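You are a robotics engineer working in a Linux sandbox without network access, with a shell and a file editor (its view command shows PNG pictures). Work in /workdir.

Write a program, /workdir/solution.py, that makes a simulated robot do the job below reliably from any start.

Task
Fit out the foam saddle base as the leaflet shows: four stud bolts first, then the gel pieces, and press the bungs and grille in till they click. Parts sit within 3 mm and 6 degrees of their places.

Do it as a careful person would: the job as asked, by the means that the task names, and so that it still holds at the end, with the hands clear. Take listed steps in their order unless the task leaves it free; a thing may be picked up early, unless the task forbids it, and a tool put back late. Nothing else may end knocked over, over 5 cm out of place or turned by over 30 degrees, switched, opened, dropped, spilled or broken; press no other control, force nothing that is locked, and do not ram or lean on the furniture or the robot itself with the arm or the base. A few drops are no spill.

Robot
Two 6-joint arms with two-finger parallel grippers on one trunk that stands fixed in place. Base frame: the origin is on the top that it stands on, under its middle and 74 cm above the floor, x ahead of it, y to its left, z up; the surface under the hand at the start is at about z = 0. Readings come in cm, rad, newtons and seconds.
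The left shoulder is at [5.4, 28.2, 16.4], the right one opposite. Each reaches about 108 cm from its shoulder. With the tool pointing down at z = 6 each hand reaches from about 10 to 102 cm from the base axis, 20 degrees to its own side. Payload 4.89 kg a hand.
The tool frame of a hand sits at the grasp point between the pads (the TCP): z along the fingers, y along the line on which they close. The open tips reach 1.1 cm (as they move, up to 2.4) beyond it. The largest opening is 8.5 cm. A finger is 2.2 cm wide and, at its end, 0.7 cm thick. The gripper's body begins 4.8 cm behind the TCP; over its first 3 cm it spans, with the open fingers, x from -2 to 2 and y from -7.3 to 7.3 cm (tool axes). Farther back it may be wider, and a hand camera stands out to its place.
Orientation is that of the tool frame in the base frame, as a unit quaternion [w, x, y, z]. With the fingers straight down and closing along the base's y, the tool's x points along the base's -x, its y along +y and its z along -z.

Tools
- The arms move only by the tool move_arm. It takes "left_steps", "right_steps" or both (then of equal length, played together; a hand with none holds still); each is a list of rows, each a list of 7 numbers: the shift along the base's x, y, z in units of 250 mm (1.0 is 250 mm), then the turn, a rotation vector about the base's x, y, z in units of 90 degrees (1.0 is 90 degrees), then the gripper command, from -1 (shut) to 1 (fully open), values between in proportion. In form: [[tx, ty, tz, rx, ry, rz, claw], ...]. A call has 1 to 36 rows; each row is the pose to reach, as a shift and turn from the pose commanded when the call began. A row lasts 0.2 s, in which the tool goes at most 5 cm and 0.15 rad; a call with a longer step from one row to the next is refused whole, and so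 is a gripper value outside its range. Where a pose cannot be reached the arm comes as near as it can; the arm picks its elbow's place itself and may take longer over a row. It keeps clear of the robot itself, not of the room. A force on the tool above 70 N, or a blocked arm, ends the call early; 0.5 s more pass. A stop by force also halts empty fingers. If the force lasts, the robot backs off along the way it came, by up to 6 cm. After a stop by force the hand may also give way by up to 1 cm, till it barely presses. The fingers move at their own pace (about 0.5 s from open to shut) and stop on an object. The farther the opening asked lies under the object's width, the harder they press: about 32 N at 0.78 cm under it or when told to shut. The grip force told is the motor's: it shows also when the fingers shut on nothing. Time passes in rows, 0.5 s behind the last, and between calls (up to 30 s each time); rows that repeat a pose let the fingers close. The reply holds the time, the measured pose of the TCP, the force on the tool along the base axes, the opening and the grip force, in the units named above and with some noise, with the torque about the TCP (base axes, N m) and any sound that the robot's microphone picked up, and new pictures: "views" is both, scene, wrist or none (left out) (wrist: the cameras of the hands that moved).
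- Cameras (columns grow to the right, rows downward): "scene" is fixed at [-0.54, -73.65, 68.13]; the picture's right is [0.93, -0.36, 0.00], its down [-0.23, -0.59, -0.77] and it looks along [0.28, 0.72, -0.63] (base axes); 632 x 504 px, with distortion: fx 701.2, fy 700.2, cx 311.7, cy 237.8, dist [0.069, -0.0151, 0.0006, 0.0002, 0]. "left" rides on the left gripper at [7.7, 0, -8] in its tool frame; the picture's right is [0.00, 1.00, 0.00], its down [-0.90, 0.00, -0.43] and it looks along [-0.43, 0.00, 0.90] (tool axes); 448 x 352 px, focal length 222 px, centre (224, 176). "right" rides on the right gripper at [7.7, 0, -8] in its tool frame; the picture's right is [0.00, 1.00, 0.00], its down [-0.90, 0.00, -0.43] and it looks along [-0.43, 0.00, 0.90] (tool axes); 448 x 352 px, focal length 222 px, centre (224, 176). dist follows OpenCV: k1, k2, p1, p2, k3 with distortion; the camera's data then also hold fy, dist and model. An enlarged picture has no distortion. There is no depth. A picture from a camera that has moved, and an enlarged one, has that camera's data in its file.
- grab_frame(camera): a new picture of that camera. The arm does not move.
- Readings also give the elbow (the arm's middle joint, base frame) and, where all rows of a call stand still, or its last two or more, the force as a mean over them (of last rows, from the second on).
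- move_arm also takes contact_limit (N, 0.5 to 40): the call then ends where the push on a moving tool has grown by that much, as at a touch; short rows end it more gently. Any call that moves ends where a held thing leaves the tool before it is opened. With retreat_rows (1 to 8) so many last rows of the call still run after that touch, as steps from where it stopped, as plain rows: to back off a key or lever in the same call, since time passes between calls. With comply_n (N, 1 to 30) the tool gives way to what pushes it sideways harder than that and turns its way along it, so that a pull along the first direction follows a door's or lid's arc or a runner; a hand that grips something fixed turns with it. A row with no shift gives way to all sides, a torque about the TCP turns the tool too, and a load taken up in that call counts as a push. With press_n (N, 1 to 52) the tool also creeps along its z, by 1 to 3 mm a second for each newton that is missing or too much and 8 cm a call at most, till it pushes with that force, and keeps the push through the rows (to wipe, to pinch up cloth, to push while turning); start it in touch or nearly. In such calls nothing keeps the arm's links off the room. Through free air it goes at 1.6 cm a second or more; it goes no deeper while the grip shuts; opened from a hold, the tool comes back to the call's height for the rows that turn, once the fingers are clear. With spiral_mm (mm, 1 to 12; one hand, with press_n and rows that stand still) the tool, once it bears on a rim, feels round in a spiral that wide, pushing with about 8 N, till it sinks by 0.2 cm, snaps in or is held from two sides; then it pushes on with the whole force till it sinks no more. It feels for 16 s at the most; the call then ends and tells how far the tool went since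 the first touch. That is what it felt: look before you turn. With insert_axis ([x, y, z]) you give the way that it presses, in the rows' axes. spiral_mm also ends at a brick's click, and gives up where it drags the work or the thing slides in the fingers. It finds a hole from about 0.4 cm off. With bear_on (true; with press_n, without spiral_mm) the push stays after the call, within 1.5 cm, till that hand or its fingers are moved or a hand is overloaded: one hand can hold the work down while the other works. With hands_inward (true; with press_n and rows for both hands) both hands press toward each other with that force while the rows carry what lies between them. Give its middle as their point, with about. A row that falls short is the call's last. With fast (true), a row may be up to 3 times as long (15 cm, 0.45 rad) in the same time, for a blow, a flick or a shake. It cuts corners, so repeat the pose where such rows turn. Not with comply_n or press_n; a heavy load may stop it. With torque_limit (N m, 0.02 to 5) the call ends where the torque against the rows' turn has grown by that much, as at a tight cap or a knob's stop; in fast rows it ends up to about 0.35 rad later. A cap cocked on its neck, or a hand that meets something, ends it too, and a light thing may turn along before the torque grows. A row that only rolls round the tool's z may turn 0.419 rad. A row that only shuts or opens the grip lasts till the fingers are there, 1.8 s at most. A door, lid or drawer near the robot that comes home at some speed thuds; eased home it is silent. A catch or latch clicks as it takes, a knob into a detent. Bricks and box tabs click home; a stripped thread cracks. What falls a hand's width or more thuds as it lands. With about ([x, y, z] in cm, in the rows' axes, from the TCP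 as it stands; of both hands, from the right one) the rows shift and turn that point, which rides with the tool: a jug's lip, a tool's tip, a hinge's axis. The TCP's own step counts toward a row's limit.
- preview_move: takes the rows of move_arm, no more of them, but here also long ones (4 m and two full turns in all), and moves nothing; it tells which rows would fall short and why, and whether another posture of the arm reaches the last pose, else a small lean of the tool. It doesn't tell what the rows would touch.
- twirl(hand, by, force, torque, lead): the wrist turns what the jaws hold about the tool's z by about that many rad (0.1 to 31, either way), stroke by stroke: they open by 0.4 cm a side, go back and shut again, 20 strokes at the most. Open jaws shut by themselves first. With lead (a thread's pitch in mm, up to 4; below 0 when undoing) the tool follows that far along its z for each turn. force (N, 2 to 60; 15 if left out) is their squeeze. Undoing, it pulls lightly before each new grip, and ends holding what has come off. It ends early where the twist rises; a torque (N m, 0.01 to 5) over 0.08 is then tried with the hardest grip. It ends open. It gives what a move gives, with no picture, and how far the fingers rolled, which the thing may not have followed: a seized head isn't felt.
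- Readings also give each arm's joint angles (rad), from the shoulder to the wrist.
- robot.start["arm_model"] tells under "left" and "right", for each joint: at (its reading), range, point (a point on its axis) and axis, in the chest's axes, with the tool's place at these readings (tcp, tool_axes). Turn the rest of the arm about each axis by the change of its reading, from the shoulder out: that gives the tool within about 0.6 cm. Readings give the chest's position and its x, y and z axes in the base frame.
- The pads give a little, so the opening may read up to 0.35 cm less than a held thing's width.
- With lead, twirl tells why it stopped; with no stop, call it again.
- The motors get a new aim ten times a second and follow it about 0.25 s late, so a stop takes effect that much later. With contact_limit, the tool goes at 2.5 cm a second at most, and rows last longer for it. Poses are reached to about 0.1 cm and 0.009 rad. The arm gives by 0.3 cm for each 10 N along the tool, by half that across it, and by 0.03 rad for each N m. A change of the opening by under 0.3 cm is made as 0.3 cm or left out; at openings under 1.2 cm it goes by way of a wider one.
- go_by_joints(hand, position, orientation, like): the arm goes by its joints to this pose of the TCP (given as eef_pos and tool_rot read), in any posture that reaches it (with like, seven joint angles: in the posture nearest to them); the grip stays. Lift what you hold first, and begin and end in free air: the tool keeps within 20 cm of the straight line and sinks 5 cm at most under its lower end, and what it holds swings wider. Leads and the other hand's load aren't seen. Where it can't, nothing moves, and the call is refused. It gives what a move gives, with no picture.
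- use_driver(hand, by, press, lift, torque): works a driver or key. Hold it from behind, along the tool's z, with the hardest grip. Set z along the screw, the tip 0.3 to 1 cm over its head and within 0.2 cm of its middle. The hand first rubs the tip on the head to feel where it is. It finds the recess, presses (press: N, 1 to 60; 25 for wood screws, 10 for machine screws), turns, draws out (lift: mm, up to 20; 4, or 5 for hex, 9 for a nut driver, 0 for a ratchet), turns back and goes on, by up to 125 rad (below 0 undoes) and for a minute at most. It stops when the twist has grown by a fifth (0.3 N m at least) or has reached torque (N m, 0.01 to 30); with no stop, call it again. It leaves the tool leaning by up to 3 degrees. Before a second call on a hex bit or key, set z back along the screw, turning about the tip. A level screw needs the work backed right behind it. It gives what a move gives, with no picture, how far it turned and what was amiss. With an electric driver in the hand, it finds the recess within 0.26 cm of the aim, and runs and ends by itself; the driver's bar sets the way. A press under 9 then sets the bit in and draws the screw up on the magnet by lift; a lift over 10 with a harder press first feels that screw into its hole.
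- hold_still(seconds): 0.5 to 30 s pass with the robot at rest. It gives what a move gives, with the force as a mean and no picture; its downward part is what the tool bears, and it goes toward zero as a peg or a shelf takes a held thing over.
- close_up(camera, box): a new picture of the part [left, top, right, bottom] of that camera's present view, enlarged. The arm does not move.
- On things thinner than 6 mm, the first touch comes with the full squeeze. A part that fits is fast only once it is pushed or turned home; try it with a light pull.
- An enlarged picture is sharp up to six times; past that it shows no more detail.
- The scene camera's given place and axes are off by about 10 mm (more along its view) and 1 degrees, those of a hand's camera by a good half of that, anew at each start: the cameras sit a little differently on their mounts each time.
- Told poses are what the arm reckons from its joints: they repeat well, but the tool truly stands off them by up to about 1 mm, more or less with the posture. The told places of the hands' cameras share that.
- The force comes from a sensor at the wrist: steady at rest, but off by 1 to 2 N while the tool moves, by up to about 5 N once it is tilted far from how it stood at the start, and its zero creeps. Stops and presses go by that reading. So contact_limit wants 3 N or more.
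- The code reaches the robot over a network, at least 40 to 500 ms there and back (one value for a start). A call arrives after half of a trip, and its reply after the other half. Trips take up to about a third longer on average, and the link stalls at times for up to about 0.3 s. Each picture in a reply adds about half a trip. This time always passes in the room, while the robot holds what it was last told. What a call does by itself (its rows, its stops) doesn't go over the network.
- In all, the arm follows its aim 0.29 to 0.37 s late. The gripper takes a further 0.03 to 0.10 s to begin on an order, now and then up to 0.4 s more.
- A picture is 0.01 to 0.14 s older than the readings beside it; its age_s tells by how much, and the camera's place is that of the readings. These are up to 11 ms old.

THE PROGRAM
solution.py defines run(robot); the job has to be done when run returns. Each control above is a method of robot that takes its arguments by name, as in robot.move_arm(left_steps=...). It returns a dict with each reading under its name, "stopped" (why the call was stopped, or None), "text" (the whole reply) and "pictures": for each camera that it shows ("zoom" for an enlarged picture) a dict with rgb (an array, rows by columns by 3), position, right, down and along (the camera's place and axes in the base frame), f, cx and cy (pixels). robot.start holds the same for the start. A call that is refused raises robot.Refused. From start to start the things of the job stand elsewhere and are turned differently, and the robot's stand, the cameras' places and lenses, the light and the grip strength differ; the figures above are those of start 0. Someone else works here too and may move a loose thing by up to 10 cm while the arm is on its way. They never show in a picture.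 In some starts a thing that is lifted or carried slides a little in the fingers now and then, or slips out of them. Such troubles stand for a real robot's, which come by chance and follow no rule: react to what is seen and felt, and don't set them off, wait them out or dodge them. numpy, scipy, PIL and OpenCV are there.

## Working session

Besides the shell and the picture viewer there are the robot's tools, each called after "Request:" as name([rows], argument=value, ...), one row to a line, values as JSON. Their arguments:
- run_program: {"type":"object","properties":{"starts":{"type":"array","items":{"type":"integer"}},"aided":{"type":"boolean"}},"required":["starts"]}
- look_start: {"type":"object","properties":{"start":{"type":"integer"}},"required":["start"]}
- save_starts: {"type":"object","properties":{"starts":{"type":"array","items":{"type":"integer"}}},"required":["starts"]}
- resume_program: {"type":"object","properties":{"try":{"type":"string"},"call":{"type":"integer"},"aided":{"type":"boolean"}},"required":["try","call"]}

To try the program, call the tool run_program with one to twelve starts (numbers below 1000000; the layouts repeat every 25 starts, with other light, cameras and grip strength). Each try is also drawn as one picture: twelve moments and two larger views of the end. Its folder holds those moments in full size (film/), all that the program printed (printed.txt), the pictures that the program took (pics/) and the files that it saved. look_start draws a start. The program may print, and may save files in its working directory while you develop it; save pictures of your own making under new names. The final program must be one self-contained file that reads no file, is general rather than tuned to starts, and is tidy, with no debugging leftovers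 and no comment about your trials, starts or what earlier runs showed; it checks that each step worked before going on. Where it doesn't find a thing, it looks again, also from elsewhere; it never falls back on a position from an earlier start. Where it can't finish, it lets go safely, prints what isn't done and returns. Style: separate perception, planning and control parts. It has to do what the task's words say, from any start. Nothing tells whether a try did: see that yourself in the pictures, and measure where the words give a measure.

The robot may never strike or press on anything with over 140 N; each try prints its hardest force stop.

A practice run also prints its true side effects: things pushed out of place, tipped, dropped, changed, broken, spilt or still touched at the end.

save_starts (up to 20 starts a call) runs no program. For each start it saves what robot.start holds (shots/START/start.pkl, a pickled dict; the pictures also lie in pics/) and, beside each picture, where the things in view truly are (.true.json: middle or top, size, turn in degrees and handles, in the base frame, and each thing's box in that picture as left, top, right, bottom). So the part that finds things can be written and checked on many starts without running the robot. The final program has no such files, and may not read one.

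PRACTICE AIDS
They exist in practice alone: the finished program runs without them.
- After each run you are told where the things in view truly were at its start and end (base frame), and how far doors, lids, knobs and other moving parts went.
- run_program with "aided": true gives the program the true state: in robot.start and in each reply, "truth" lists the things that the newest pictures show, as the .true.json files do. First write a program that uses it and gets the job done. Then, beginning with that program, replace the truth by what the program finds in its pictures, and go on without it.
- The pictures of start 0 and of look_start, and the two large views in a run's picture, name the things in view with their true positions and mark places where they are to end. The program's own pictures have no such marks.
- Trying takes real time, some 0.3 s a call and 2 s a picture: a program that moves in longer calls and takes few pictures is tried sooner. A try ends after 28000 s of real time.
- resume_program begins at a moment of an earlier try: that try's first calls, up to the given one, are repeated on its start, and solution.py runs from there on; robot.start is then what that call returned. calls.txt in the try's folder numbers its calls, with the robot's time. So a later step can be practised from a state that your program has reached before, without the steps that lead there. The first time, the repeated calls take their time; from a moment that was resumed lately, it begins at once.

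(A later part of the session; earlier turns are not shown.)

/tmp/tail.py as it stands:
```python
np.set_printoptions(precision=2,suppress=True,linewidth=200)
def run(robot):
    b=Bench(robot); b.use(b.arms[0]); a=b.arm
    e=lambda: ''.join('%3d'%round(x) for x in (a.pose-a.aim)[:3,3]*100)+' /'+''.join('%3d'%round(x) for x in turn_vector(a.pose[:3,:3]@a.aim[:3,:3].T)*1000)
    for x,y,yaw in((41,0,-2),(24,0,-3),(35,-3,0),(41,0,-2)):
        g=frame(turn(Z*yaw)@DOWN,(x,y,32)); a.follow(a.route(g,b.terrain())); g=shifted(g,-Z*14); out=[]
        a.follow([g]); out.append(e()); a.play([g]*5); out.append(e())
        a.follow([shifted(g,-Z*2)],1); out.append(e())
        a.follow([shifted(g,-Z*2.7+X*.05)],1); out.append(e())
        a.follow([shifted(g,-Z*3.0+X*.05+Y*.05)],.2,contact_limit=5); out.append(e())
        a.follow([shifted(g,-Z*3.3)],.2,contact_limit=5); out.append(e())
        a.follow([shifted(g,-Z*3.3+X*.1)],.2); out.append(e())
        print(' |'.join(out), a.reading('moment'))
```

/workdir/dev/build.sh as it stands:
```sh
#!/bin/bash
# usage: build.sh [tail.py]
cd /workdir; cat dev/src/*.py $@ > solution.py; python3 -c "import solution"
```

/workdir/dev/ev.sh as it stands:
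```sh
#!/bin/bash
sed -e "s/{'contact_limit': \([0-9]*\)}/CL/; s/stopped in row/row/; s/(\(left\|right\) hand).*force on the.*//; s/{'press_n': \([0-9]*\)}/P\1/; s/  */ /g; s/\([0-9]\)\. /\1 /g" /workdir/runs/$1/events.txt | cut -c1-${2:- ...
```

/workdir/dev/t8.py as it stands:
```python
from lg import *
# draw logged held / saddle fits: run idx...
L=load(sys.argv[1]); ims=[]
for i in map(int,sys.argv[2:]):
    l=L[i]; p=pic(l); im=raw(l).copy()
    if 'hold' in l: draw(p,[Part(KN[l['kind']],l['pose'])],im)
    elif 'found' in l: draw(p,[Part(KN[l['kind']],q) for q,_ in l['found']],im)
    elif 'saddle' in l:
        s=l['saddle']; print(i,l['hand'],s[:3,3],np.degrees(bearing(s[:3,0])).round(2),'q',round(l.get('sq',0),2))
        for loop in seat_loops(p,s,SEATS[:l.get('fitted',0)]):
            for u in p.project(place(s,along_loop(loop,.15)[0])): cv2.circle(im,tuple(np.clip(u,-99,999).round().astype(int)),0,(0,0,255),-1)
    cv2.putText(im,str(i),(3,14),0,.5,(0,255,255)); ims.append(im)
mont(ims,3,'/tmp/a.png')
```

Request:
run_program(starts=[18,105,106,107,108,109,110,111,112,114,115,116], aided=true)

```text
start 18: the program ran to its end; ended at 927 s after 475 calls; force stops 0; side effects: none; picture: runs/019_start18/film.png
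truly, at the start (base frame, cm): stud bolt middle [19.0, 14.0, 3.6], turned -90.0 degrees; stud bolt middle [16.2, 20.5, 3.6], turned -26.0 degrees; stud bolt middle [24.0, 14.0, 3.6], turned -90.0 degrees; stud bolt middle [24.0, 19.0, 3.6], turned -90.0 degrees; large gel pad middle [23.8, -23.6, 2.0], turned -169.0 degrees; large gel pad middle [10.2, -29.2, 0.8], turned -169.0 degrees; slim gel strip middle [35.3, -20.1, 2.0], turned 151.0 degrees; slim gel strip middle [31.0, -37.8, 1.5], turned -17.0 degrees; orange bung middle [31.5, 12.0, 2.0], turned -90.0 degrees; orange bung middle [34.1, 22.2, 2.0], turned -65.0 degrees; vent grille middle [44.0, 10.4, 2.0], turned -160.0 degrees; gel leaflet middle [58.0, 1.2, 13.3], turned -90.0 degrees; yellow cloth middle [32.6, 43.2, 1.8], its own corners [[21.0, 39.4, 0.1], [30.1, 42.7, 0.1], [44.4, 52.6, 0.1], [33.7, 38.6, 5.5]], 21% lying open
truly, at the end (base frame, cm): large gel pad middle [24.0, 0.3, 7.3], turned -92.0 degrees; large gel pad middle [23.7, -10.0, 7.3], turned -92.0 degrees; slim gel strip middle [31.7, -1.4, 7.3], turned -117.0 degrees; slim gel strip middle [31.5, -8.7, 7.3], turned 114.0 degrees; orange bung middle [41.3, -5.4, 7.3], turned 164.0 degrees; orange bung middle [37.1, -5.3, 7.3], turned 177.0 degrees; vent grille middle [26.2, -4.9, 7.3], turned -93.0 degrees
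All parts are fitted.
t 927 cpu 60 pics 102 previews [9, 103]

start 105: the program ran to its end; ended at 1051 s after 556 calls; force stops 0; side effects: none; picture: runs/019_start105/film.png
truly, at the start (base frame, cm): stud bolt middle [19.6, 8.8, 3.6], turned -5.0 degrees; stud bolt middle [12.9, 19.1, 2.4], turned -123.0 degrees; stud bolt middle [24.0, 14.0, 3.6], turned -90.0 degrees; stud bolt middle [24.0, 19.0, 3.6], turned -90.0 degrees; large gel pad middle [30.6, -37.9, 1.5], turned 137.0 degrees; large gel pad middle [10.5, -27.8, 0.8], turned 168.0 degrees; slim gel strip middle [43.5, -21.0, 2.0], turned 137.0 degrees; slim gel strip middle [32.0, -27.0, 2.0], turned -102.0 degrees; orange bung middle [31.5, 12.0, 2.0], turned -90.0 degrees; orange bung middle [34.7, 22.6, 2.0], turned 108.0 degrees; vent grille middle [40.0, 12.0, 2.0], turned -75.0 degrees; gel leaflet middle [58.0, -5.0, 13.3], turned -90.0 degrees; foam saddle base middle [31.2, -5.0, 5.2], turned -90.0 degrees
truly, at the end (base frame, cm): stud bolt middle [36.9, -5.0, 4.0], turned 53.0 degrees; stud bolt middle [41.0, -5.0, 4.0], turned -84.0 degrees; stud bolt middle [22.7, -10.2, 4.0], turned -122.0 degrees; large gel pad middle [23.7, 0.3, 7.3], turned -89.0 degrees; large gel pad middle [10.5, -27.8, 0.8], turned 168.0 degrees; slim gel strip middle [43.5, -21.0, 2.0], turned 137.0 degrees; slim gel strip middle [32.0, -27.0, 2.0], turned -102.0 degrees; orange bung middle [31.5, 12.0, 2.0], turned -90.0 degrees; orange bung middle [34.7, 22.6, 2.0], turned 108.0 degrees; vent grille middle [40.0, 12.0, 2.0], turned -75.0 degrees
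right large gel pad: the left hand cannot get at the part; looking again
right large gel pad: the left hand cannot get at the part; looking again
right large gel pad: the left hand cannot get at the part; looking again
right large gel pad: the left hand cannot get at the part; looking again
right large gel pad: the left hand cannot get at the part; looking again
right large gel pad: the left hand cannot get at the part; looking again
right large gel pad: the left hand cannot get at the part; looking again
right large gel pad: the left hand cannot get at the part; looking again
right large gel pad: the right hand cannot get at the part; looking again
right large gel pad: the right hand cannot get at the part; looking again
right large gel pad: the right hand cannot get at the part; looking again
right large gel pad: the right hand cannot get at the part; looking again
Stopped: the right large gel pad could not be fitted
Not fitted: right large gel pad, left slim gel strip, right slim gel strip, front bung, rear bung, vent grille
t 1051 cpu 143 pics 145 previews [47, 151]

start 106: the program ran to its end; ended at 766 s after 454 calls; force stops 0; side effects: none; picture: runs/019_start106/film.png
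truly, at the start (base frame, cm): stud bolt middle [23.8, 10.0, 3.6], turned -3.0 degrees; stud bolt middle [24.0, 19.0, 3.6], turned -90.0 degrees; stud bolt middle [29.0, 14.0, 3.6], turned -90.0 degrees; stud bolt middle [29.0, 19.0, 3.6], turned -90.0 degrees; large gel pad middle [22.0, -21.3, 2.0], turned -78.0 degrees; large gel pad middle [22.7, -31.7, 2.0], turned -157.0 degrees; slim gel strip middle [44.2, -24.3, 2.0], turned 163.0 degrees; slim gel strip middle [37.0, -27.0, 2.0], turned -102.0 degrees; orange bung middle [36.5, 12.0, 2.0], turned -90.0 degrees; orange bung middle [39.7, 22.1, 2.0], turned -22.0 degrees; vent grille middle [45.0, 12.0, 2.0], turned -75.0 degrees; gel leaflet middle [63.2, -6.6, 13.3], turned -90.0 degrees; foam saddle base middle [36.2, -5.0, 5.2], turned -90.0 degrees; yellow cloth middle [37.6, 43.2, 1.8], its own corners [[26.0, 39.4, 0.1], [35.1, 42.7, 0.1], [49.4, 52.6, 0.1], [38.7, 38.6, 5.5]], 21% lying open; gel work board middle [35.5, -5.0, 2.3], turned -90.0 degrees
truly, at the end (base frame, cm): large gel pad middle [28.7, -10.2, 7.3], turned -89.0 degrees; large gel pad middle [28.6, 0.2, 7.3], turned -90.0 degrees; slim gel strip middle [36.2, -1.2, 7.3], turned -116.0 degrees; slim gel strip middle [36.3, -8.6, 7.3], turned -64.0 degrees; orange bung middle [41.8, -4.9, 7.3], turned 109.0 degrees; orange bung middle [46.0, -4.8, 7.3], turned -153.0 degrees; vent grille middle [30.9, -4.9, 7.3], turned -88.0 degrees
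All parts are fitted.
t 766 cpu 67 pics 97 previews [9, 104]

start 107: the program ran to its end; ended at 1298 s after 790 calls; force stops 0; side effects: none; picture: runs/019_start107/film.png
truly, at the start (base frame, cm): stud bolt middle [19.0, 19.0, 3.6], turned -90.0 degrees; stud bolt middle [10.1, 24.9, 2.4], turned -10.0 degrees; stud bolt middle [24.0, 19.0, 3.6], turned -90.0 degrees; stud bolt middle [24.0, 24.0, 3.6], turned -90.0 degrees; large gel pad middle [12.0, -10.4, 0.8], turned -177.0 degrees; large gel pad middle [26.1, -35.0, 0.8], turned -155.0 degrees; slim gel strip middle [42.3, -19.2, 2.0], turned 27.0 degrees; slim gel strip middle [32.0, -22.0, 2.0], turned -102.0 degrees; orange bung middle [31.5, 17.0, 2.0], turned -90.0 degrees; orange bung middle [31.5, 26.9, 2.0], turned -76.0 degrees; vent grille middle [40.0, 17.0, 2.0], turned -75.0 degrees; gel leaflet middle [58.0, 1.5, 13.3], turned -91.0 degrees; yellow cloth middle [32.6, 48.2, 1.8], its own corners [[21.0, 44.4, 0.1], [30.1, 47.7, 0.1], [44.4, 57.6, 0.1], [33.7, 43.6, 5.5]], 21% lying open; foam saddle base middle [31.2, 0.0, 5.2], turned -90.0 degrees
truly, at the end (base frame, cm): stud bolt middle [37.2, -0.2, 4.0], turned 38.0 degrees; large gel pad middle [23.9, -5.1, 7.3], turned -91.0 degrees; large gel pad middle [24.0, 5.3, 7.3], turned -91.0 degrees; slim gel strip middle [31.4, -3.7, 7.3], turned 115.0 degrees; slim gel strip middle [31.6, 3.6, 7.3], turned -117.0 degrees; orange bung middle [47.6, 4.6, 1.8], turned -133.0 degrees; orange bung middle [41.3, -0.2, 7.3], turned 86.0 degrees; vent grille middle [40.0, 17.0, 2.0], turned -75.0 degrees
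rear bung: the left hand cannot get at the part; looking again
rear bung: the right hand cannot get at the part; looking again
rear bung: the right hand cannot get at the part; looking again
rear bung: the right hand cannot get at the part; looking again
rear bung: the left hand cannot get at the part; looking again
rear bung: the left hand cannot get at the part; looking again
rear bung: the left hand cannot get at the part; looking again
rear bung: the right hand cannot get at the part; looking again
rear bung: the left hand cannot get at the part; looking again
rear bung: the right hand cannot get at the part; looking again
rear bung: the right hand cannot get at the part; looking again
rear bung: the right hand cannot get at the part; looking again
Stopped: the rear bung could not be fitted
Not fitted: rear bung, vent grille
t 1298 cpu 141 pics 190 previews [36, 203]

start 108: the program ran to its end; ended at 937 s after 473 calls; force stops 0; side effects: none; picture: runs/019_start108/film.png
truly, at the start (base frame, cm): stud bolt middle [21.1, 22.4, 3.6], turned -170.0 degrees; stud bolt middle [14.9, 24.5, 2.4], turned -135.0 degrees; stud bolt middle [29.0, 19.0, 3.6], turned -90.0 degrees; stud bolt middle [29.0, 24.0, 3.6], turned -90.0 degrees; large gel pad middle [15.9, -11.2, 1.4], turned 107.0 degrees; large gel pad middle [20.5, -28.2, 2.0], turned 9.0 degrees; slim gel strip middle [46.2, -18.7, 2.0], turned 176.0 degrees; slim gel strip middle [37.9, -25.5, 2.0], turned -121.0 degrees; orange bung middle [36.5, 17.0, 2.0], turned -90.0 degrees; orange bung middle [41.7, 27.1, 2.0], turned 57.0 degrees; vent grille middle [44.4, 14.5, 2.0], turned 108.0 degrees; gel leaflet middle [63.2, 5.2, 13.3], turned -91.0 degrees; foam saddle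 base middle [36.2, 0.0, 5.2], turned -90.0 degrees; yellow cloth middle [37.6, 48.2, 1.8], its own corners [[26.0, 44.4, 0.1], [35.1, 47.7, 0.1], [49.4, 57.6, 0.1], [38.7, 43.6, 5.5]], 21% lying open; gel work board middle [35.5, 0.0, 2.3], turned -90.0 degrees
truly, at the end (base frame, cm): large gel pad middle [28.7, 5.1, 7.3], turned -89.0 degrees; large gel pad middle [28.9, -5.3, 7.3], turned -89.0 degrees; slim gel strip middle [36.4, -3.6, 7.3], turned -62.0 degrees; slim gel strip middle [36.4, 3.7, 7.3], turned -115.0 degrees; orange bung middle [46.2, 0.3, 7.3], turned 175.0 degrees; orange bung middle [42.0, 0.2, 7.3], turned -52.0 degrees; vent grille middle [31.1, 0.0, 7.3], turned 92.0 degrees
right large gel pad: the part slipped out of the fingers; looking again
All parts are fitted.
t 937 cpu 71 pics 105 previews [12, 107]

start 109: the program ran to its end; ended at 737 s after 423 calls; force stops 0; side effects: none; picture: runs/019_start109/film.png
truly, at the start (base frame, cm): stud bolt middle [24.5, 15.0, 3.6], turned -134.0 degrees; stud bolt middle [19.2, 24.8, 2.4], turned 171.0 degrees; stud bolt middle [30.9, 14.9, 3.6], turned -33.0 degrees; stud bolt middle [29.0, 24.0, 3.6], turned -90.0 degrees; large gel pad middle [20.0, -16.4, 2.0], turned 45.0 degrees; large gel pad middle [26.3, -35.1, 0.8], turned -165.0 degrees; slim gel strip middle [46.2, -15.0, 2.0], turned -147.0 degrees; slim gel strip middle [37.9, -32.3, 1.5], turned -44.0 degrees; orange bung middle [36.5, 17.0, 2.0], turned -90.0 degrees; orange bung middle [37.8, 24.8, 2.0], turned -139.0 degrees; vent grille middle [46.5, 14.3, 2.0], turned 92.0 degrees; gel leaflet middle [63.0, 0.0, 13.3], turned -90.0 degrees; foam saddle base middle [36.2, 0.0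, 5.2], turned -90.0 degrees; gel work board middle [35.5, 0.0, 2.3], turned -90.0 degrees; yellow cloth middle [37.6, 48.2, 1.8], its own corners [[26.0, 44.4, 0.1], [35.1, 47.7, 0.1], [49.4, 57.6, 0.1], [38.7, 43.6, 5.5]], 21% lying open
truly, at the end (base frame, cm): large gel pad middle [28.5, -5.1, 7.3], turned -90.0 degrees; large gel pad middle [28.6, 5.2, 7.3], turned -90.0 degrees; slim gel strip middle [36.2, 3.7, 7.3], turned -117.0 degrees; slim gel strip middle [36.2, -3.7, 7.3], turned 116.0 degrees; orange bung middle [41.8, 0.0, 7.3], turned 163.0 degrees; orange bung middle [46.0, -0.1, 7.3], turned 106.0 degrees; vent grille middle [30.9, 0.0, 7.3], turned 90.0 degrees
All parts are fitted.
t 737 cpu 61 pics 97 previews [12, 99]

start 110: the program ran to its end; ended at 710 s after 424 calls; force stops 0; side effects: none; picture: runs/019_start110/film.png
truly, at the start (base frame, cm): stud bolt middle [18.5, 9.5, 2.4], turned 2.0 degrees; stud bolt middle [16.2, 22.8, 2.4], turned 149.0 degrees; stud bolt middle [29.0, 19.0, 3.6], turned -90.0 degrees; stud bolt middle [29.0, 24.0, 3.6], turned -90.0 degrees; large gel pad middle [35.4, -30.2, 2.0], turned 28.0 degrees; large gel pad middle [17.5, -21.8, 1.5], turned -141.0 degrees; slim gel strip middle [44.2, -18.5, 2.0], turned -59.0 degrees; slim gel strip middle [37.0, -22.0, 2.0], turned -102.0 degrees; orange bung middle [36.5, 17.0, 2.0], turned -90.0 degrees; orange bung middle [34.5, 26.3, 2.0], turned 4.0 degrees; vent grille middle [43.2, 15.6, 2.0], turned -108.0 degrees; gel leaflet middle [64.0, -4.2, 13.3], turned -90.0 degrees; foam saddle base middle [36.2, 0.0, 5.2], turned -90.0 degrees; yellow cloth middle [37.6, 48.2, 1.8], its own corners [[26.0, 44.4, 0.1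], [35.1, 47.7, 0.1], [49.4, 57.6, 0.1], [38.7, 43.6, 5.5]], 21% lying open; gel work board middle [35.5, 0.0, 2.3], turned -90.0 degrees
truly, at the end (base frame, cm): large gel pad middle [28.8, 5.3, 7.3], turned -90.0 degrees; large gel pad middle [28.9, -5.1, 7.3], turned -89.0 degrees; slim gel strip middle [36.5, -3.6, 7.3], turned -64.0 degrees; slim gel strip middle [36.4, 3.8, 7.3], turned -116.0 degrees; orange bung middle [46.3, 0.2, 7.3], turned -177.0 degrees; orange bung middle [42.1, 0.1, 7.3], turned -112.0 degrees; vent grille middle [31.2, 0.1, 7.3], turned -89.0 degrees
All parts are fitted.
t 710 cpu 59 pics 97 previews [12, 99]

start 111: the program ran to its end; ended at 1000 s after 516 calls; force stops 0; side effects: none; picture: runs/019_start111/film.png
truly, at the start (base frame, cm): stud bolt middle [24.0, 19.0, 3.6], turned -90.0 degrees; stud bolt middle [24.0, 24.0, 3.6], turned -90.0 degrees; stud bolt middle [29.0, 19.0, 3.6], turned -90.0 degrees; stud bolt middle [29.0, 24.0, 3.6], turned -90.0 degrees; large gel pad middle [34.4, -30.5, 2.0], turned 98.0 degrees; slim gel strip middle [48.3, -15.7, 2.0], turned -107.0 degrees; slim gel strip middle [37.0, -22.0, 2.0], turned -102.0 degrees; orange bung middle [36.5, 17.0, 2.0], turned -90.0 degrees; orange bung middle [41.6, 27.6, 2.0], turned -44.0 degrees; vent grille middle [45.0, 17.0, 2.0], turned -75.0 degrees; gel leaflet middle [63.0, 0.0, 13.3], turned -90.0 degrees; foam saddle base middle [36.2, 0.0, 5.2], turned -90.0 degrees; yellow cloth middle [37.6, 48.2, 1.8], its own corners [[26.0, 44.4, 0.1], [35.1, 47.7, 0.1], [49.4, 57.6, 0.1], [38.7, 43.6, 5.5]], 21% lying open; gel work board middle [35.5, 0.0, 2.3], turned -90.0 degrees
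truly, at the end (base frame, cm): large gel pad middle [28.9, -5.4, 7.3], turned -89.0 degrees; large gel pad middle [28.7, 4.9, 7.3], turned -90.0 degrees; slim gel strip middle [36.5, -3.8, 7.3], turned -63.0 degrees; slim gel strip middle [36.4, 3.7, 7.3], turned -114.0 degrees; vent grille middle [31.2, -0.2, 7.3], turned -89.0 degrees
All parts are fitted.
t 1000 cpu 67 pics 114 previews [12, 119]

start 112: the program ran to its end; ended at 781 s after 431 calls; force stops 0; side effects: none; picture: runs/019_start112/film.png
truly, at the start (base frame, cm): stud bolt middle [24.0, 29.0, 3.6], turned -90.0 degrees; stud bolt middle [20.1, 35.2, 3.6], turned 17.0 degrees; stud bolt middle [29.0, 29.0, 3.6], turned -90.0 degrees; stud bolt middle [29.0, 34.0, 3.6], turned -90.0 degrees; large gel pad middle [18.7, -6.3, 1.8], turned 129.0 degrees; large gel pad middle [29.6, -20.1, 2.0], turned 97.0 degrees; slim gel strip middle [46.0, -8.9, 2.0], turned -89.0 degrees; slim gel strip middle [38.9, -19.7, 2.0], turned 47.0 degrees; orange bung middle [36.5, 27.0, 2.0], turned -90.0 degrees; orange bung middle [43.2, 37.2, 2.0], turned 157.0 degrees; vent grille middle [45.0, 27.0, 2.0], turned -75.0 degrees; foam saddle base middle [36.2, 10.0, 5.2], turned -90.0 degrees; gel leaflet middle [63.0, 10.0, 13.3], turned -90.0 degrees; gel work board middle [35.5, 10.0, 2.3], turned -90.0 degrees; yellow cloth middle [37.6, 58.2, 1.8], its own corners [[26.0, 54.4, 0.1], [35.1, 57.7, 0.1], [49.4, 67.6, 0.1], [38.7, 53.6, 5.5]], 21% lying open
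truly, at the end (base frame, cm): large gel pad middle [28.9, 4.8, 7.3], turned -89.0 degrees; large gel pad middle [28.9, 15.2, 7.3], turned -90.0 degrees; slim gel strip middle [36.5, 6.3, 7.3], turned -64.0 degrees; slim gel strip middle [36.4, 13.8, 7.3], turned 64.0 degrees; orange bung middle [46.3, 10.0, 7.3], turned -7.0 degrees; orange bung middle [42.1, 10.0, 7.3], turned -154.0 degrees; vent grille middle [31.2, 10.0, 7.3], turned -90.0 degrees
left large gel pad: the right hand cannot get at the part; looking again
All parts are fitted.
t 781 cpu 70 pics 102 previews [6, 103]

start 114: the program ran to its end; ended at 1611 s after 936 calls; force stops 0; side effects: none; picture: runs/019_start114/film.png
truly, at the start (base frame, cm): stud bolt middle [24.7, 18.8, 3.6], turned -62.0 degrees; stud bolt middle [19.7, 30.0, 3.6], turned 161.0 degrees; stud bolt middle [29.0, 24.0, 3.6], turned -90.0 degrees; stud bolt middle [29.0, 29.0, 3.6], turned -90.0 degrees; slim gel strip middle [47.7, -14.5, 2.0], turned -19.0 degrees; slim gel strip middle [36.4, -18.6, 2.0], turned -172.0 degrees; orange bung middle [41.4, 22.4, 2.0], turned 139.0 degrees; orange bung middle [42.0, 34.2, 2.0], turned 55.0 degrees; vent grille middle [47.7, 21.5, 2.0], turned -96.0 degrees; gel leaflet middle [63.1, 8.1, 13.3], turned -90.0 degrees; foam saddle base middle [36.2, 5.0, 5.2], turned -90.0 degrees; gel work board middle [35.5, 5.0, 2.3], turned -90.0 degrees; yellow cloth middle [37.6, 53.2, 1.8], its own corners [[26.0, 49.4, 0.1], [35.1, 52.7, 0.1], [49.4, 62.6, 0.1], [38.7, 48.6, 5.5]], 21% lying open
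truly, at the end (base frame, cm): stud bolt middle [41.7, 4.8, 4.0], turned -128.0 degrees; large gel pad middle [28.4, -0.2, 7.3], turned -91.0 degrees; large gel pad middle [28.5, 10.2, 7.3], turned -90.0 degrees; slim gel strip middle [36.0, 1.2, 7.3], turned 116.0 degrees; slim gel strip middle [36.1, 8.6, 7.3], turned -117.0 degrees; orange bung middle [5.6, -25.5, 1.2], turned -128.0 degrees; orange bung middle [45.8, 4.8, 7.3], turned -86.0 degrees; vent grille middle [47.8, 21.4, 2.0], turned -96.0 degrees
rear bung: the left hand cannot get at the seat; looking again
rear bung: the part slipped out of the fingers; looking again
rear bung: the left hand cannot get at the part; looking again
rear bung: the right hand cannot get at the part; looking again
rear bung: the left hand cannot get at the part; looking again
rear bung: the left hand cannot get at the part; looking again
Stopped: the rear bung could not be fitted
Not fitted: rear bung, vent grille
t 1611 cpu 126 pics 193 previews [56, 215]

start 115: the program ran to its end; ended at 970 s after 504 calls; force stops 0; side effects: none; picture: runs/019_start115/film.png
truly, at the start (base frame, cm): stud bolt middle [24.0, 19.0, 3.6], turned -90.0 degrees; stud bolt middle [29.0, 19.0, 3.6], turned -90.0 degrees; stud bolt middle [29.0, 24.0, 3.6], turned -90.0 degrees; large gel pad middle [14.4, -16.9, 0.8], turned 82.0 degrees; large gel pad middle [28.1, -26.8, 2.0], turned 78.0 degrees; slim gel strip middle [46.8, -18.2, 2.0], turned 54.0 degrees; slim gel strip middle [37.0, -22.0, 2.0], turned -102.0 degrees; orange bung middle [38.8, 16.9, 2.0], turned 167.0 degrees; orange bung middle [34.5, 23.0, 2.0], turned -3.0 degrees; vent grille middle [45.0, 17.0, 2.0], turned -75.0 degrees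; gel leaflet middle [63.9, -3.7, 13.3], turned -90.0 degrees; yellow cloth middle [37.6, 48.2, 1.8], its own corners [[26.0, 44.4, 0.1], [35.1, 47.7, 0.1], [49.4, 57.6, 0.1], [38.7, 43.6, 5.5]], 21% lying open; foam saddle base middle [36.2, 0.0, 5.2], turned -90.0 degrees
truly, at the end (base frame, cm): large gel pad middle [28.7, -5.4, 7.3], turned -90.0 degrees; large gel pad middle [28.8, 5.1, 7.3], turned -91.0 degrees; slim gel strip middle [36.3, 3.5, 7.3], turned 63.0 degrees; slim gel strip middle [36.2, -3.9, 7.3], turned -64.0 degrees; orange bung middle [46.1, -0.3, 7.3], turned 68.0 degrees; orange bung middle [41.9, -0.3, 7.3], turned 169.0 degrees; vent grille middle [31.0, -0.2, 7.3], turned -91.0 degrees
All parts are fitted.
t 970 cpu 62 pics 106 previews [12, 113]

start 116: the program ran to its end; ended at 845 s after 497 calls; force stops 0; side effects: none; picture: runs/019_start116/film.png
truly, at the start (base frame, cm): stud bolt middle [24.0, 19.0, 3.6], turned -90.0 degrees; stud bolt middle [16.6, 21.5, 2.4], turned 34.0 degrees; stud bolt middle [29.0, 19.0, 3.6], turned -90.0 degrees; stud bolt middle [29.0, 24.0, 3.6], turned -90.0 degrees; large gel pad middle [21.9, -17.0, 2.0], turned 7.0 degrees; large gel pad middle [16.7, -29.1, 1.5], turned 88.0 degrees; slim gel strip middle [46.4, -14.7, 2.0], turned 135.0 degrees; slim gel strip middle [37.0, -22.0, 2.0], turned -102.0 degrees; orange bung middle [36.5, 17.0, 2.0], turned -90.0 degrees; orange bung middle [33.6, 21.7, 2.0], turned -65.0 degrees; vent grille middle [47.5, 13.7, 2.0], turned -97.0 degrees; gel leaflet middle [63.0, 1.5, 13.3], turned -90.0 degrees; yellow cloth middle [37.6, 48.2, 1.8], its own corners [[26.0, 44.4, 0.1], [35.1, 47.7, 0.1], [49.4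, 57.6, 0.1], [38.7, 43.6, 5.5]], 21% lying open; foam saddle base middle [36.2, 0.0, 5.2], turned -90.0 degrees; gel work board middle [35.5, 0.0, 2.3], turned -90.0 degrees
truly, at the end (base frame, cm): large gel pad middle [29.0, 5.3, 7.3], turned -90.0 degrees; large gel pad middle [28.8, -5.2, 7.3], turned -91.0 degrees; slim gel strip middle [36.4, -3.8, 7.3], turned 115.0 degrees; slim gel strip middle [36.5, 3.7, 7.3], turned -116.0 degrees; orange bung middle [46.3, -0.2, 7.3], turned 165.0 degrees; orange bung middle [42.2, -0.1, 7.3], turned 8.0 degrees; vent grille middle [31.2, 0.0, 7.3], turned -91.0 degrees
All parts are fitted.
t 845 cpu 75 pics 107 previews [12, 113]
```

```bash
cd /workdir; dev/build.sh; dev/ev.sh 019_start105 150 | sed -n '/== right large/,$p' | head -12; echo; dev/ev.sh 019_start107 150 | sed -n '/== front bung/,$p' | head -24; echo; dev/ev.sh 019_start114 150 | sed -n '/== front bung/,$p' | head -50
```

```text
 429.8 54 == right large gel pad
 460.7 56 examine left [ 10.5 -27.8 0.8] tilt 1 q0.79 err[ 0.05 0.02 -0.03] tilt0
 460.7 56 !! pick the left hand cannot get at the part
 476.4 59 stock [(' pad', 11, -28, 1, 4, 0.75)]
 484.6 61 examine left [ 10.5 -27.8 0.8] tilt 1 q0.82 err[ 0.04 0.03 -0.02] tilt0
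 484.6 61 !! pick the left hand cannot get at the part
 501.0 64 stock [(' pad', 11, -28, 1, 4, 0.73)]
 511.5 66 examine left [ 10.5 -27.8 0.8] tilt 0 q0.84 err[ 0.04 0.02 -0.01] tilt0
 511.5 66 !! pick the left hand cannot get at the part
 527.7 69 stock [(' pad', 11, -28, 1, 4, 0.72)]
 538.0 71 examine left [ 10.5 -27.8 0.8] tilt 0 q0.81 err[ 0.04 0.02 -0.02] tilt0
 538.0 71 !! pick the left hand cannot get at the part

 526.9 71 == front bung
 534.7 73 examine left [31.4 16.9 2 ] tilt 0 q0.89 err[-0.06 -0.09 0.03] tilt0
 543.1 74 pick w2.34 lean0 cost0.00 
 551.4 75 held q0.81 [-0.03 -0.09 0.04] [0.7 0.3 0.4] err[-0.07 -0.1 -0.01] tilt1
 556.1 76 play CL dz0.60 z10.61 [0 0 0.] row 7 
 562.2 77 seated False err[-6.45 -4.77 5.5 ] tilt66
 566.9 78 seated False err[-6.43 -4.81 5.5 ] tilt66
 577.4 81 stock [('bung', 48, 5, 2, 69, 0.76)]
 586.6 83 examine left [31.5 26.8 2 ] tilt 0 q0.90 err[-0.03 -0.09 0.01] tilt0
 595.5 84 pick w2.34 lean12 cost0.13 
 603.3 85 held q0.88 [ 0.02 -0.08 0.01] [ 0.9 -0 0.1] err[ 0.02 -0.12 -0.03] tilt12
 608.3 86 play CL dz0.32 z10.51 [-0 1 1.] row 6 
 614.7 87 seated True err[-0.1 -0.11 -0.6 ] tilt62
 623.3 87 play CL dz1.42 z11.64 [0 0 2.] row 14 
 625.2 87 play P10 dz-0.02 z11.62 [-2 1 11.] 
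 627.1 87 play P20 dz-0.04 z11.60 [-4 3 20.] 
 629.0 87 play P32 dz-0.05 z11.59 [-4 2 32.] 
 636.4 87 play CL dz1.40 z11.62 [-0 -0 1.] row 13 
 638.3 87 play P10 dz-0.01 z11.61 [-2 2 10.] 
 640.2 87 play P20 dz-0.03 z11.59 [-3 1 22.] 
 642.1 87 play P32 dz-0.02 z11.60 [-4 3 33.] 
 649.4 87 play CL dz1.41 z11.63 [-0 0 1.] row 13 
 651.3 87 play P10 dz-0.02 z11.61 [-2 2 10.] 
 653.2 87 play P20 dz-0.04 z11.59 [-5 3 20.] 

 565.1 73 == front bung
 573.3 75 examine left [41.9 34.3 2 ] tilt 0 q0.88 err[-0.11 0.09 -0.01] tilt0
 582.0 76 pick w2.35 lean0 cost0.00 
 591.6 77 held q0.93 [0.04 0.12 0.01] [-0.8 0.1 -0.8] err[-0.03 0.08 -0.07] tilt2
 596.5 78 play CL dz0.58 z10.59 [ 1 -1 1.] row 7 
 602.9 79 seated True err[-0.2 0.2 -0.9] tilt7
 612.0 79 play CL dz0.92 z11.14 [ 1 -0 2.] row 17 
 614.0 79 play P10 dz-0.22 z10.92 [-2 0 9.] 
 615.9 79 play P20 dz-0.70 z10.44 [-4 2 21.] heard: snap
 618.1 79 == rear bung
 625.3 81 examine left [41.3 22.5 2 ] tilt 1 q0.84 err[-0.12 0.08 -0.03] tilt0
 635.2 82 pick w2.35 lean0 cost0.00 
 643.2 83 held q0.92 [-0.02 0.12 0.01] [-0.5 0.1 -0.7] err[-0.09 0.1 -0.1 ] tilt1
 648.2 84 play CL dz0.42 z10.42 [ 2 -1 0.] row 7 
 654.6 85 seated True err[-0.12 0.13 -0.6 ] tilt121
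 663.2 85 play CL dz1.39 z11.61 [ 1 -0 2.] row 14 
 665.2 85 play P10 dz-0.04 z11.57 [-1 1 11.] 
 667.1 85 play P20 dz-0.06 z11.55 [-4 3 21.] 
 669.1 85 play P32 dz-0.07 z11.54 [-7 5 33.] 
 676.8 85 play CL dz1.42 z11.64 [ 1 -1 1.] row 13 
 678.7 85 play P10 dz-0.02 z11.62 [-1 1 11.] 
 680.7 85 play P20 dz-0.03 z11.61 [-4 2 21.] 
 682.7 85 play P32 dz-0.05 z11.59 [-6 5 33.] 
 690.3 85 play CL dz1.36 z11.58 [ 1 -0 0.] row 13 
 692.3 85 play P10 dz-0.03 z11.55 [-2 1 10.] 
 694.3 85 play P20 dz-0.04 z11.54 [-5 3 21.] 
 696.2 85 play P32 dz-0.05 z11.53 [-7 4 31.] 
 703.9 85 play CL dz1.32 z11.54 [ 1 -0 1.] row 14 
 705.9 85 play P10 dz-0.02 z11.52 [-1 1 10.] 
 707.9 85 play P20 dz-0.03 z11.51 [-0 4 20.] 
 709.9 85 play P32 dz-0.11 z11.43 [-2 7 32.] 
 717.5 85 play CL dz1.32 z11.54 [ 0 -0 2.] row 13 
 719.5 85 play P10 dz-0.01 z11.53 [-2 1 11.] 
 721.5 85 play P20 dz-0.03 z11.51 [-4 3 21.] 
 723.5 85 play P32 dz-0.04 z11.50 [-7 4 31.] 
 731.1 85 play CL dz1.34 z11.56 [ 1 -1 2.] row 14 
 733.1 85 play P10 dz-0.04 z11.52 [-2 1 10.] 
 735.1 85 play P20 dz-0.05 z11.51 [-4 3 21.] 
 737.1 85 play P32 dz-0.07 z11.49 [-4 6 30.] 
 750.2 88 stock [('bung', 42, 5, 8, 126, 0.67)]
 759.5 90 examine left [41.7 5.2 8.3] tilt 69 q0.45 err[-0.15 0.22 0.38] tilt128
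 770.4 91 pick w2.24 lean57 cost1.96 
 773.0 91 !! insert the left hand cannot get at the seat
 773.0 92 held q0.76 [ 0.95 0.11 -0.39] [ -0.2 -14.2 -1.3] err[-0.12 1.07 -0.06] tilt128
 781.7 92 set down [41.7 6 8.6] 84
 785.5 93 seated True err[-0.12 0.09 -0.6 ] tilt128
 792.1 93 play CL dz1.32 z11.54 [0 0 2.] row 13 
 794.1 93 play P10 dz-0.03 z11.51 [-2 1 11.] 
 796.1 93 play P20 dz-0.04 z11.50 [-4 4 21.] 
 798.1 93 play P32 dz-0.05 z11.49 [-8 6 33.] 
```

```bash
cd /workdir && for r in runs/019_*; do r=${r#runs/}; dev/ev.sh $r 130 | sed -n '/== front bung/,/== vent/p' | grep -A2 " held" | grep -v -e held -e '^--' | paste - - | sed "s/^/${r#019_start} /" | cut -c1-150 | head -3; done; python3 dev/t8.py 019_start107 75 76 77 85 86 87
```

```text
106  549.2 76 play CL dz0.40 z10.41 [ 0 -0 0.] row 7 	 555.4 77 seated True err[-0.03 0.11 -0.9 ] tilt1
106  598.2 82 play CL dz0.52 z10.51 [ 1 -0 0.] row 6 	 604.2 83 seated True err[-0.05 0.23 -0.4 ] tilt25
107  556.1 76 play CL dz0.60 z10.61 [0 0 0.] row 7 	 562.2 77 seated False err[-6.45 -4.77 5.5 ] tilt66
107  608.3 86 play CL dz0.32 z10.51 [-0 1 1.] row 6 	 614.7 87 seated True err[-0.1 -0.11 -0.6 ] tilt62
107  739.8 95 play CL dz0.33 z10.58 [0 0 2.] row 6 	 746.6 96 seated True err[-0.05 -0.18 -0.5 ] tilt27
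108  743.0 84 play CL dz0.54 z10.54 [1 0 1.] row 7 	 750.3 85 seated True err[-0.07 -0.24 -0.5 ] tilt25
108  818.9 90 play CL dz0.61 z10.59 [0 0 1.] row 7 	 826.3 91 seated True err[-0.09 -0.22 -0.5 ] tilt28
109  592.7 77 seated True err[-0.04 0.12 -0.9 ] tilt5	 601.8 77 play CL dz0.88 z11.10 [ 0 -1 -0.] row 17 
109  644.0 83 seated True err[-0.04 0.13 -0.9 ] tilt3	 653.3 83 play CL dz0.85 z11.07 [ 0 -1 0.] row 17 
110  571.5 77 seated True err[ 0.06 0.08 -0.9 ] tilt4	 580.2 77 play CL dz0.91 z11.13 [-0 0 2.] row 17 
110  615.3 82 play CL dz0.39 z10.38 [-0 -0 0.] row 7 	 621.6 83 seated True err[ 0.05 0.01 -0.9 ] tilt1
111  619.3 76 play CL dz0.50 z10.49 [ 0 -1 1.] row 7 	 626.4 77 seated False err[ 6.17 -0.36 -1.4 ] tilt92
111  693.8 85 set down [ 40 -19 2.5] 19	 706.6 88 stock [('bung', 40, -19, 2, 2, 0.85)]
111  752.3 94 seated True err[-0.03 -0.05 0 ] tilt180	 762.9 94 play CL dz0.28 z10.50 [-0 -0 1.] row 19 
112  623.3 81 play CL dz0.47 z10.46 [-1 0 0.] row 7 	 629.9 82 seated True err[ 0.06 -0.04 -0.9 ] tilt1
112  683.0 88 seated True err[ 0.04 0.02 -0.89] tilt5	 692.4 88 play CL dz0.89 z11.12 [-1 -0 1.] row 16 
114  596.5 78 play CL dz0.58 z10.59 [ 1 -1 1.] row 7 	 602.9 79 seated True err[-0.2 0.2 -0.9] tilt7
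114  648.2 84 play CL dz0.42 z10.42 [ 2 -1 0.] row 7 	 654.6 85 seated True err[-0.12 0.13 -0.6 ] tilt121
114  781.7 92 set down [41.7 6 8.6] 84	 785.5 93 seated True err[-0.12 0.09 -0.6 ] tilt128
115  653.6 76 play CL dz0.37 z10.37 [-1 0 1.] row 8 	 660.8 77 seated True err[ 0.11 -0.05 -0.9 ] tilt1
115  709.7 82 play CL dz0.42 z10.40 [-0 1 1.] row 7 	 716.9 83 seated True err[ 0.09 0.04 -0.5 ] tilt28
115  857.7 91 play CL dz0.53 z10.75 [-1 0 2.] row 6 	 865.4 92 seated True err[ 0.14 -0.13 -0.41] tilt24
116  570.3 76 play CL dz0.48 z10.47 [-1 -0 0.] row 7 	 576.6 77 seated True err[ 0.04 0.06 -0.9 ] tilt1
116  620.4 82 play CL dz0.57 z10.55 [-1 -0 1.] row 7 	 626.7 83 seated False err[ 1.1 1.55 -0.99] tilt180
116  673.0 92 play CL dz0.63 z10.67 [-1 -1 1.] row 8 	 679.3 93 seated True err[-0.02 0.05 0.01] tilt180
18  709.8 81 play CL dz0.91 z11.03 [-0 -0 1.] row 6 	 717.0 82 seated True err[-0.01 -0.14 -0.5 ] tilt36
18  813.5 87 play CL dz0.45 z10.48 [-2 1 1.] row 7 	 820.6 88 seated True err[ 0.06 -0.13 -0.9 ] tilt1
76 left [29.873 -0.167  7.499] -0.22 q 0.84
77 left [29.849 -0.152  7.499] -0.11 q 0.87
86 left [29.903 -0.168  7.499] -0.16 q 0.85
87 left [29.899 -0.229  7.498] -0.41 q 0.88
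```

View /tmp/a.png

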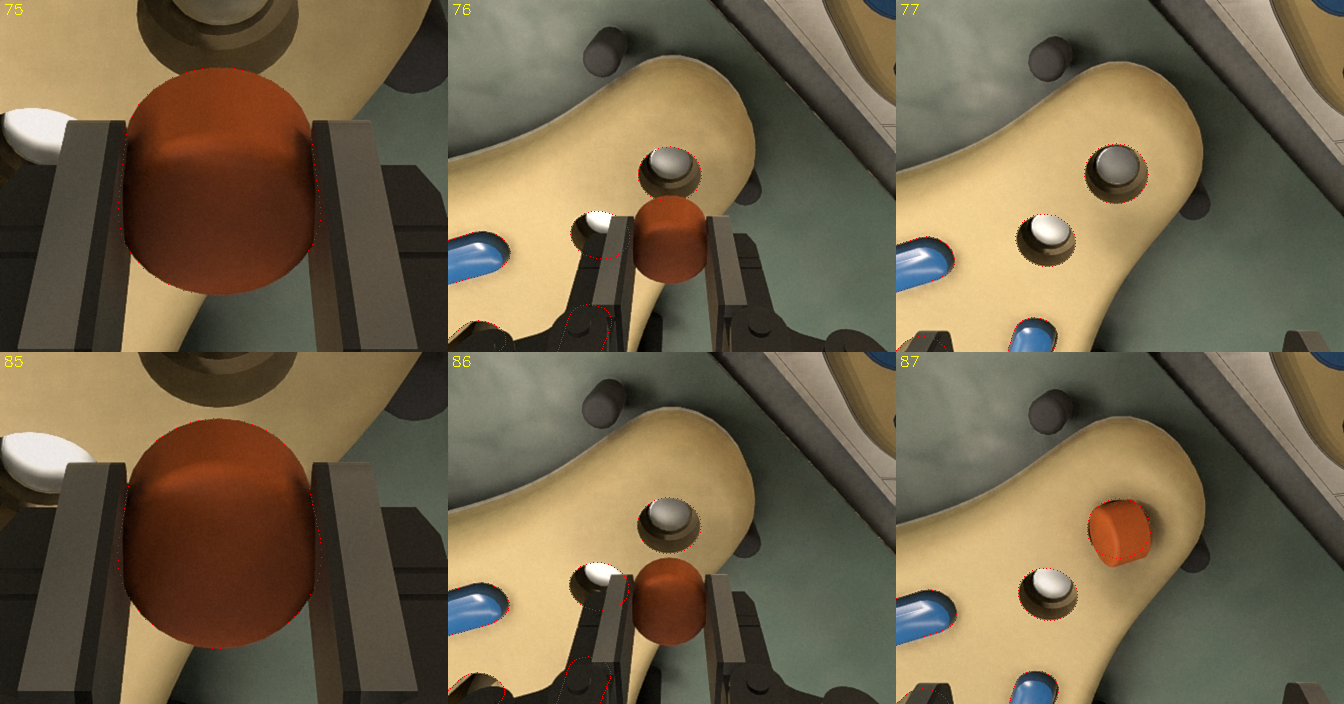

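```bash
cd /workdir && dev/ev.sh 019_start116 130 | sed -n '/== rear bung/,/== vent/p' | head -16;  dev/ev.sh 019_start108 130 | sed -n '/== front bung/,/== rear/p' | tail -9; dev/ev.sh 019_start111 130 | sed -n '/== front bung/,/== rear/p' | sed -n '5,16p'; python3 dev/t8.py 019_start116 79 80 81 89 90 91
```

```text
 591.5 77 == rear bung
 597.9 79 examine left [33.7 21.7 2 ] tilt 0 q0.89 err[ 0.07 -0.04 0.03] tilt0
 606.1 80 pick w2.31 lean0 cost0.33 
 615.8 81 held q0.84 [ 0.02 -0.04 0.02] [-0.1 -0.1 -0.7] err[0.08 0.06 0.05] tilt0
 620.4 82 play CL dz0.57 z10.55 [-1 -0 1.] row 7 
 626.7 83 seated False err[ 1.1 1.55 -0.99] tilt180
 631.4 84 seated False err[ 1.07 1.55 -1 ] tilt180
 642.0 87 stock [('bung', 41, -2, 8, 1, 0.75)]
 652.4 89 examine left [41 -1.6 8.4] tilt 0 q0.80 err[0.04 0.03 0.06] tilt180
 660.8 90 pick w2.35 lean0 cost0.00 
 667.5 91 held q0.86 [-0.13 -0.03 0.2 ] [ 0.2 3.1 -0.1] err[ 0.02 -0.08 -0.14] tilt180
 673.0 92 play CL dz0.63 z10.67 [-1 -1 1.] row 8 
 679.3 93 seated True err[-0.02 0.05 0.01] tilt180
 688.7 93 play CL dz0.26 z10.49 [-0 -0 2.] row 19 
 690.6 93 play P10 dz0.00 z10.49 [-2 1 9.] 
 692.6 93 play P20 dz-0.01 z10.48 [-5 3 20.] 
 760.3 85 play CL dz1.05 z11.27 [1 0 1.] row 16 
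 762.5 85 play P10 dz-0.02 z11.25 [-2 -0 10.] 
 764.7 85 play P20 dz-0.03 z11.24 [-5 2 20.] 
 766.9 85 play P32 dz-0.06 z11.21 [-4 2 30.] 
 776.1 85 play CL dz0.97 z11.19 [0 0 2.] row 16 
 778.4 85 play P10 dz-0.20 z10.99 [-1 3 9.] 
 780.6 85 play P20 dz-0.27 z10.92 [-4 3 20.] 
 782.8 85 play P32 dz-0.71 z10.48 [-6 2 32.] heard: snap
 785.3 85 == rear bung
 619.3 76 play CL dz0.50 z10.49 [ 0 -1 1.] row 7 
 626.4 77 seated False err[ 6.17 -0.36 -1.4 ] tilt92
 629.6 78 seated False err[ 6.18 -0.35 -1.4 ] tilt92
 645.1 81 stock [('bung', 40, 0, 9, 88, 0.66)]
 663.5 83 examine right [40.1 0.5 8.7] tilt 89 q0.78 err[ 0.06 0.07 -0.03] tilt92
 676.5 84 pick w2.37 lean44 cost7.63 TURN
 679.3 85 held q0.87 [-0.01 0.04 -0 ] [ 0.1 -0.2 0.1] err[0.08 0.02 0.01] tilt92
 693.8 85 set down [ 40 -19 2.5] 19
 706.6 88 stock [('bung', 40, -19, 2, 2, 0.85)]
 718.3 90 examine right [ 39.7 -19 2 ] tilt 1 q0.79 err[ 0 -0.03 0.04] tilt180
 729.6 91 pick w2.37 lean0 cost0.00 
 738.2 92 held q0.79 [-0 0.03 0.05] [-0.2 0.1 -0.2] err[0.09 0.03 0.01] tilt179
```

View /tmp/a.png

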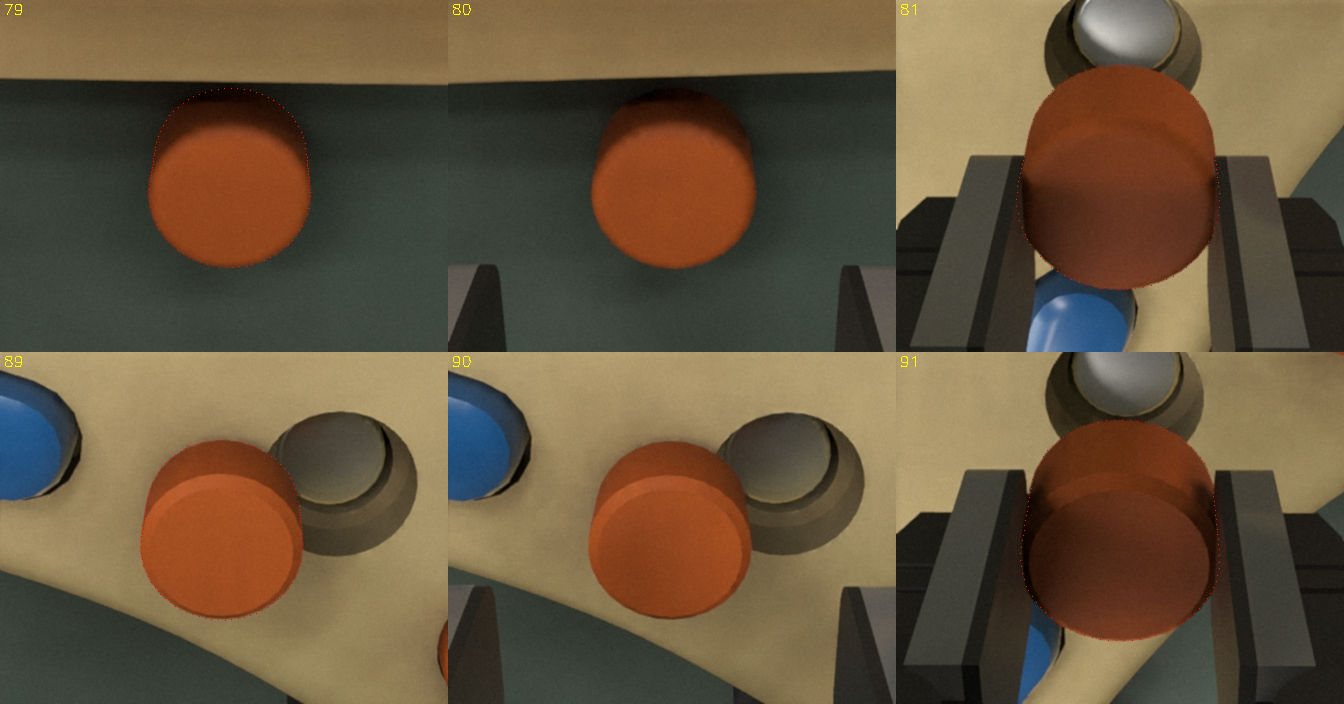

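```bash
cd /workdir
dev/ev.sh 019_start114 150 | sed -n '/== rear bung/,$p' | grep -v play | sed -n '11,34p'; dev/ev.sh 019_start107 150 | sed -n '/== rear bung/,$p' | grep examine | head -5; dev/ev.sh 019_start112 150 | sed -n '/== left large/,/== right large/p' | head -8
```

```text
 781.7 92 set down [41.7 6 8.6] 84
 785.5 93 seated True err[-0.12 0.09 -0.6 ] tilt128
 880.0 96 stock [('bung', 42, 5, 8, 18, 0.56)]
 907.1 98 examine right [41.6 4.8 7.9] tilt 125 q0.76 err[-0.13 -0.02 -0.04] tilt127
 915.6 99 pick w2.35 lean1 cost16.58 TURN
 918.2 100 held q0.95 [0.05 0 0.01] [-0.1 0.3 0.2] err[-0.08 0.02 0.01] tilt127
 931.7 100 set down [ 39.6 -13.9 2.4] 90
 942.8 103 stock [('bung', 39, -14, 2, 91, 0.81)]
 955.0 105 examine right [ 39.1 -13.8 2.4] tilt 91 q0.78 err[-0.07 -0.01 -0.02] tilt92
 966.2 106 pick w2.35 lean37 cost7.53 TURN
 968.8 107 held q0.89 [ 0 -0.01 0.02] [-0.3 0.2 0.7] err[-0.1 0.05 0 ] tilt91
 981.8 107 set down [ 39.6 -13.9 2.6] 20
1056.6 121 stock [('bung', 39, -14, 2, 0, 0.82), ('ille', 48, 21, 2, 0, 1.13)]
1075.4 123 examine left [ 39.2 -13.8 2 ] tilt 0 q0.87 err[-0.15 0.14 -0.02] tilt0
1084.9 124 pick w2.35 lean0 cost0.00 
1101.3 127 stock [('bung', 40, -9, 2, 2, 0.78)]
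1110.6 129 examine left [39.8 -9.1 1.9] tilt 0 q0.86 err[-0.09 0.15 -0.07] tilt0
1119.5 130 pick w2.35 lean0 cost0.00 
1126.5 131 held q0.84 [-0.03 0.12 0 ] [0.3 0.1 0.1] err[-0.09 0.1 -0.02] tilt0
1138.3 133 seated True err[-0.09 0.21 -0.4 ] tilt25
1236.4 136 stock [('bung', 42, 5, 8, 17, 0.57)]
1245.9 138 examine left [41.5 4.9 8.3] tilt 19 q0.69 err[-0.09 0.21 0.09] tilt13
1255.8 139 pick w2.35 lean18 cost0.12 
1261.5 140 held q0.93 [-0.09 0.12 0.11] [-0.2 -7.5 -0.4] err[-0.02 0.17 -0.01] tilt7
 783.8 98 examine left [47.5 4.6 1.9] tilt 69 q0.75 err[-0.09 -0.04 0.06] tilt67
 820.1 103 examine right [47.6 4.5 1.9] tilt 68 q0.73 err[ 0.04 -0.09 0.1 ] tilt67
 842.7 108 examine right [47.7 4.5 1.8] tilt 67 q0.74 err[ 0.09 -0.08 -0.01] tilt67
 866.8 113 examine right [47.6 4.5 1.9] tilt 68 q0.74 err[ 0.05 -0.08 0.06] tilt67
 960.2 129 examine left [47.5 4.5 1.8] tilt 68 q0.72 err[-0.08 -0.06 0.03] tilt67
 345.8 47 == left large gel pad
 354.5 49 examine right [18.8 -6.4 1.6] tilt 162 q0.75 err[ 0.22 -0.06 -0.2 ] tilt19
 354.5 49 !! pick the right hand cannot get at the part
 367.0 52 stock [(' pad', 19, -6, 2, 21, 0.65)]
 378.2 54 examine right [ 29.6 -20.2 2 ] tilt 1 q0.84 err[ 0.05 -0.09 0.04] tilt0
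 386.9 55 pick w4.99 lean1 cost0.09 
 397.8 56 held q0.85 [-0 -0.01 0.02] [-0.9 -0 0.1] err[ 0.04 0.02 -0.01] tilt1
 403.0 57 play CL dz0.42 z10.04 [-2 -0 1.] row 7 
```

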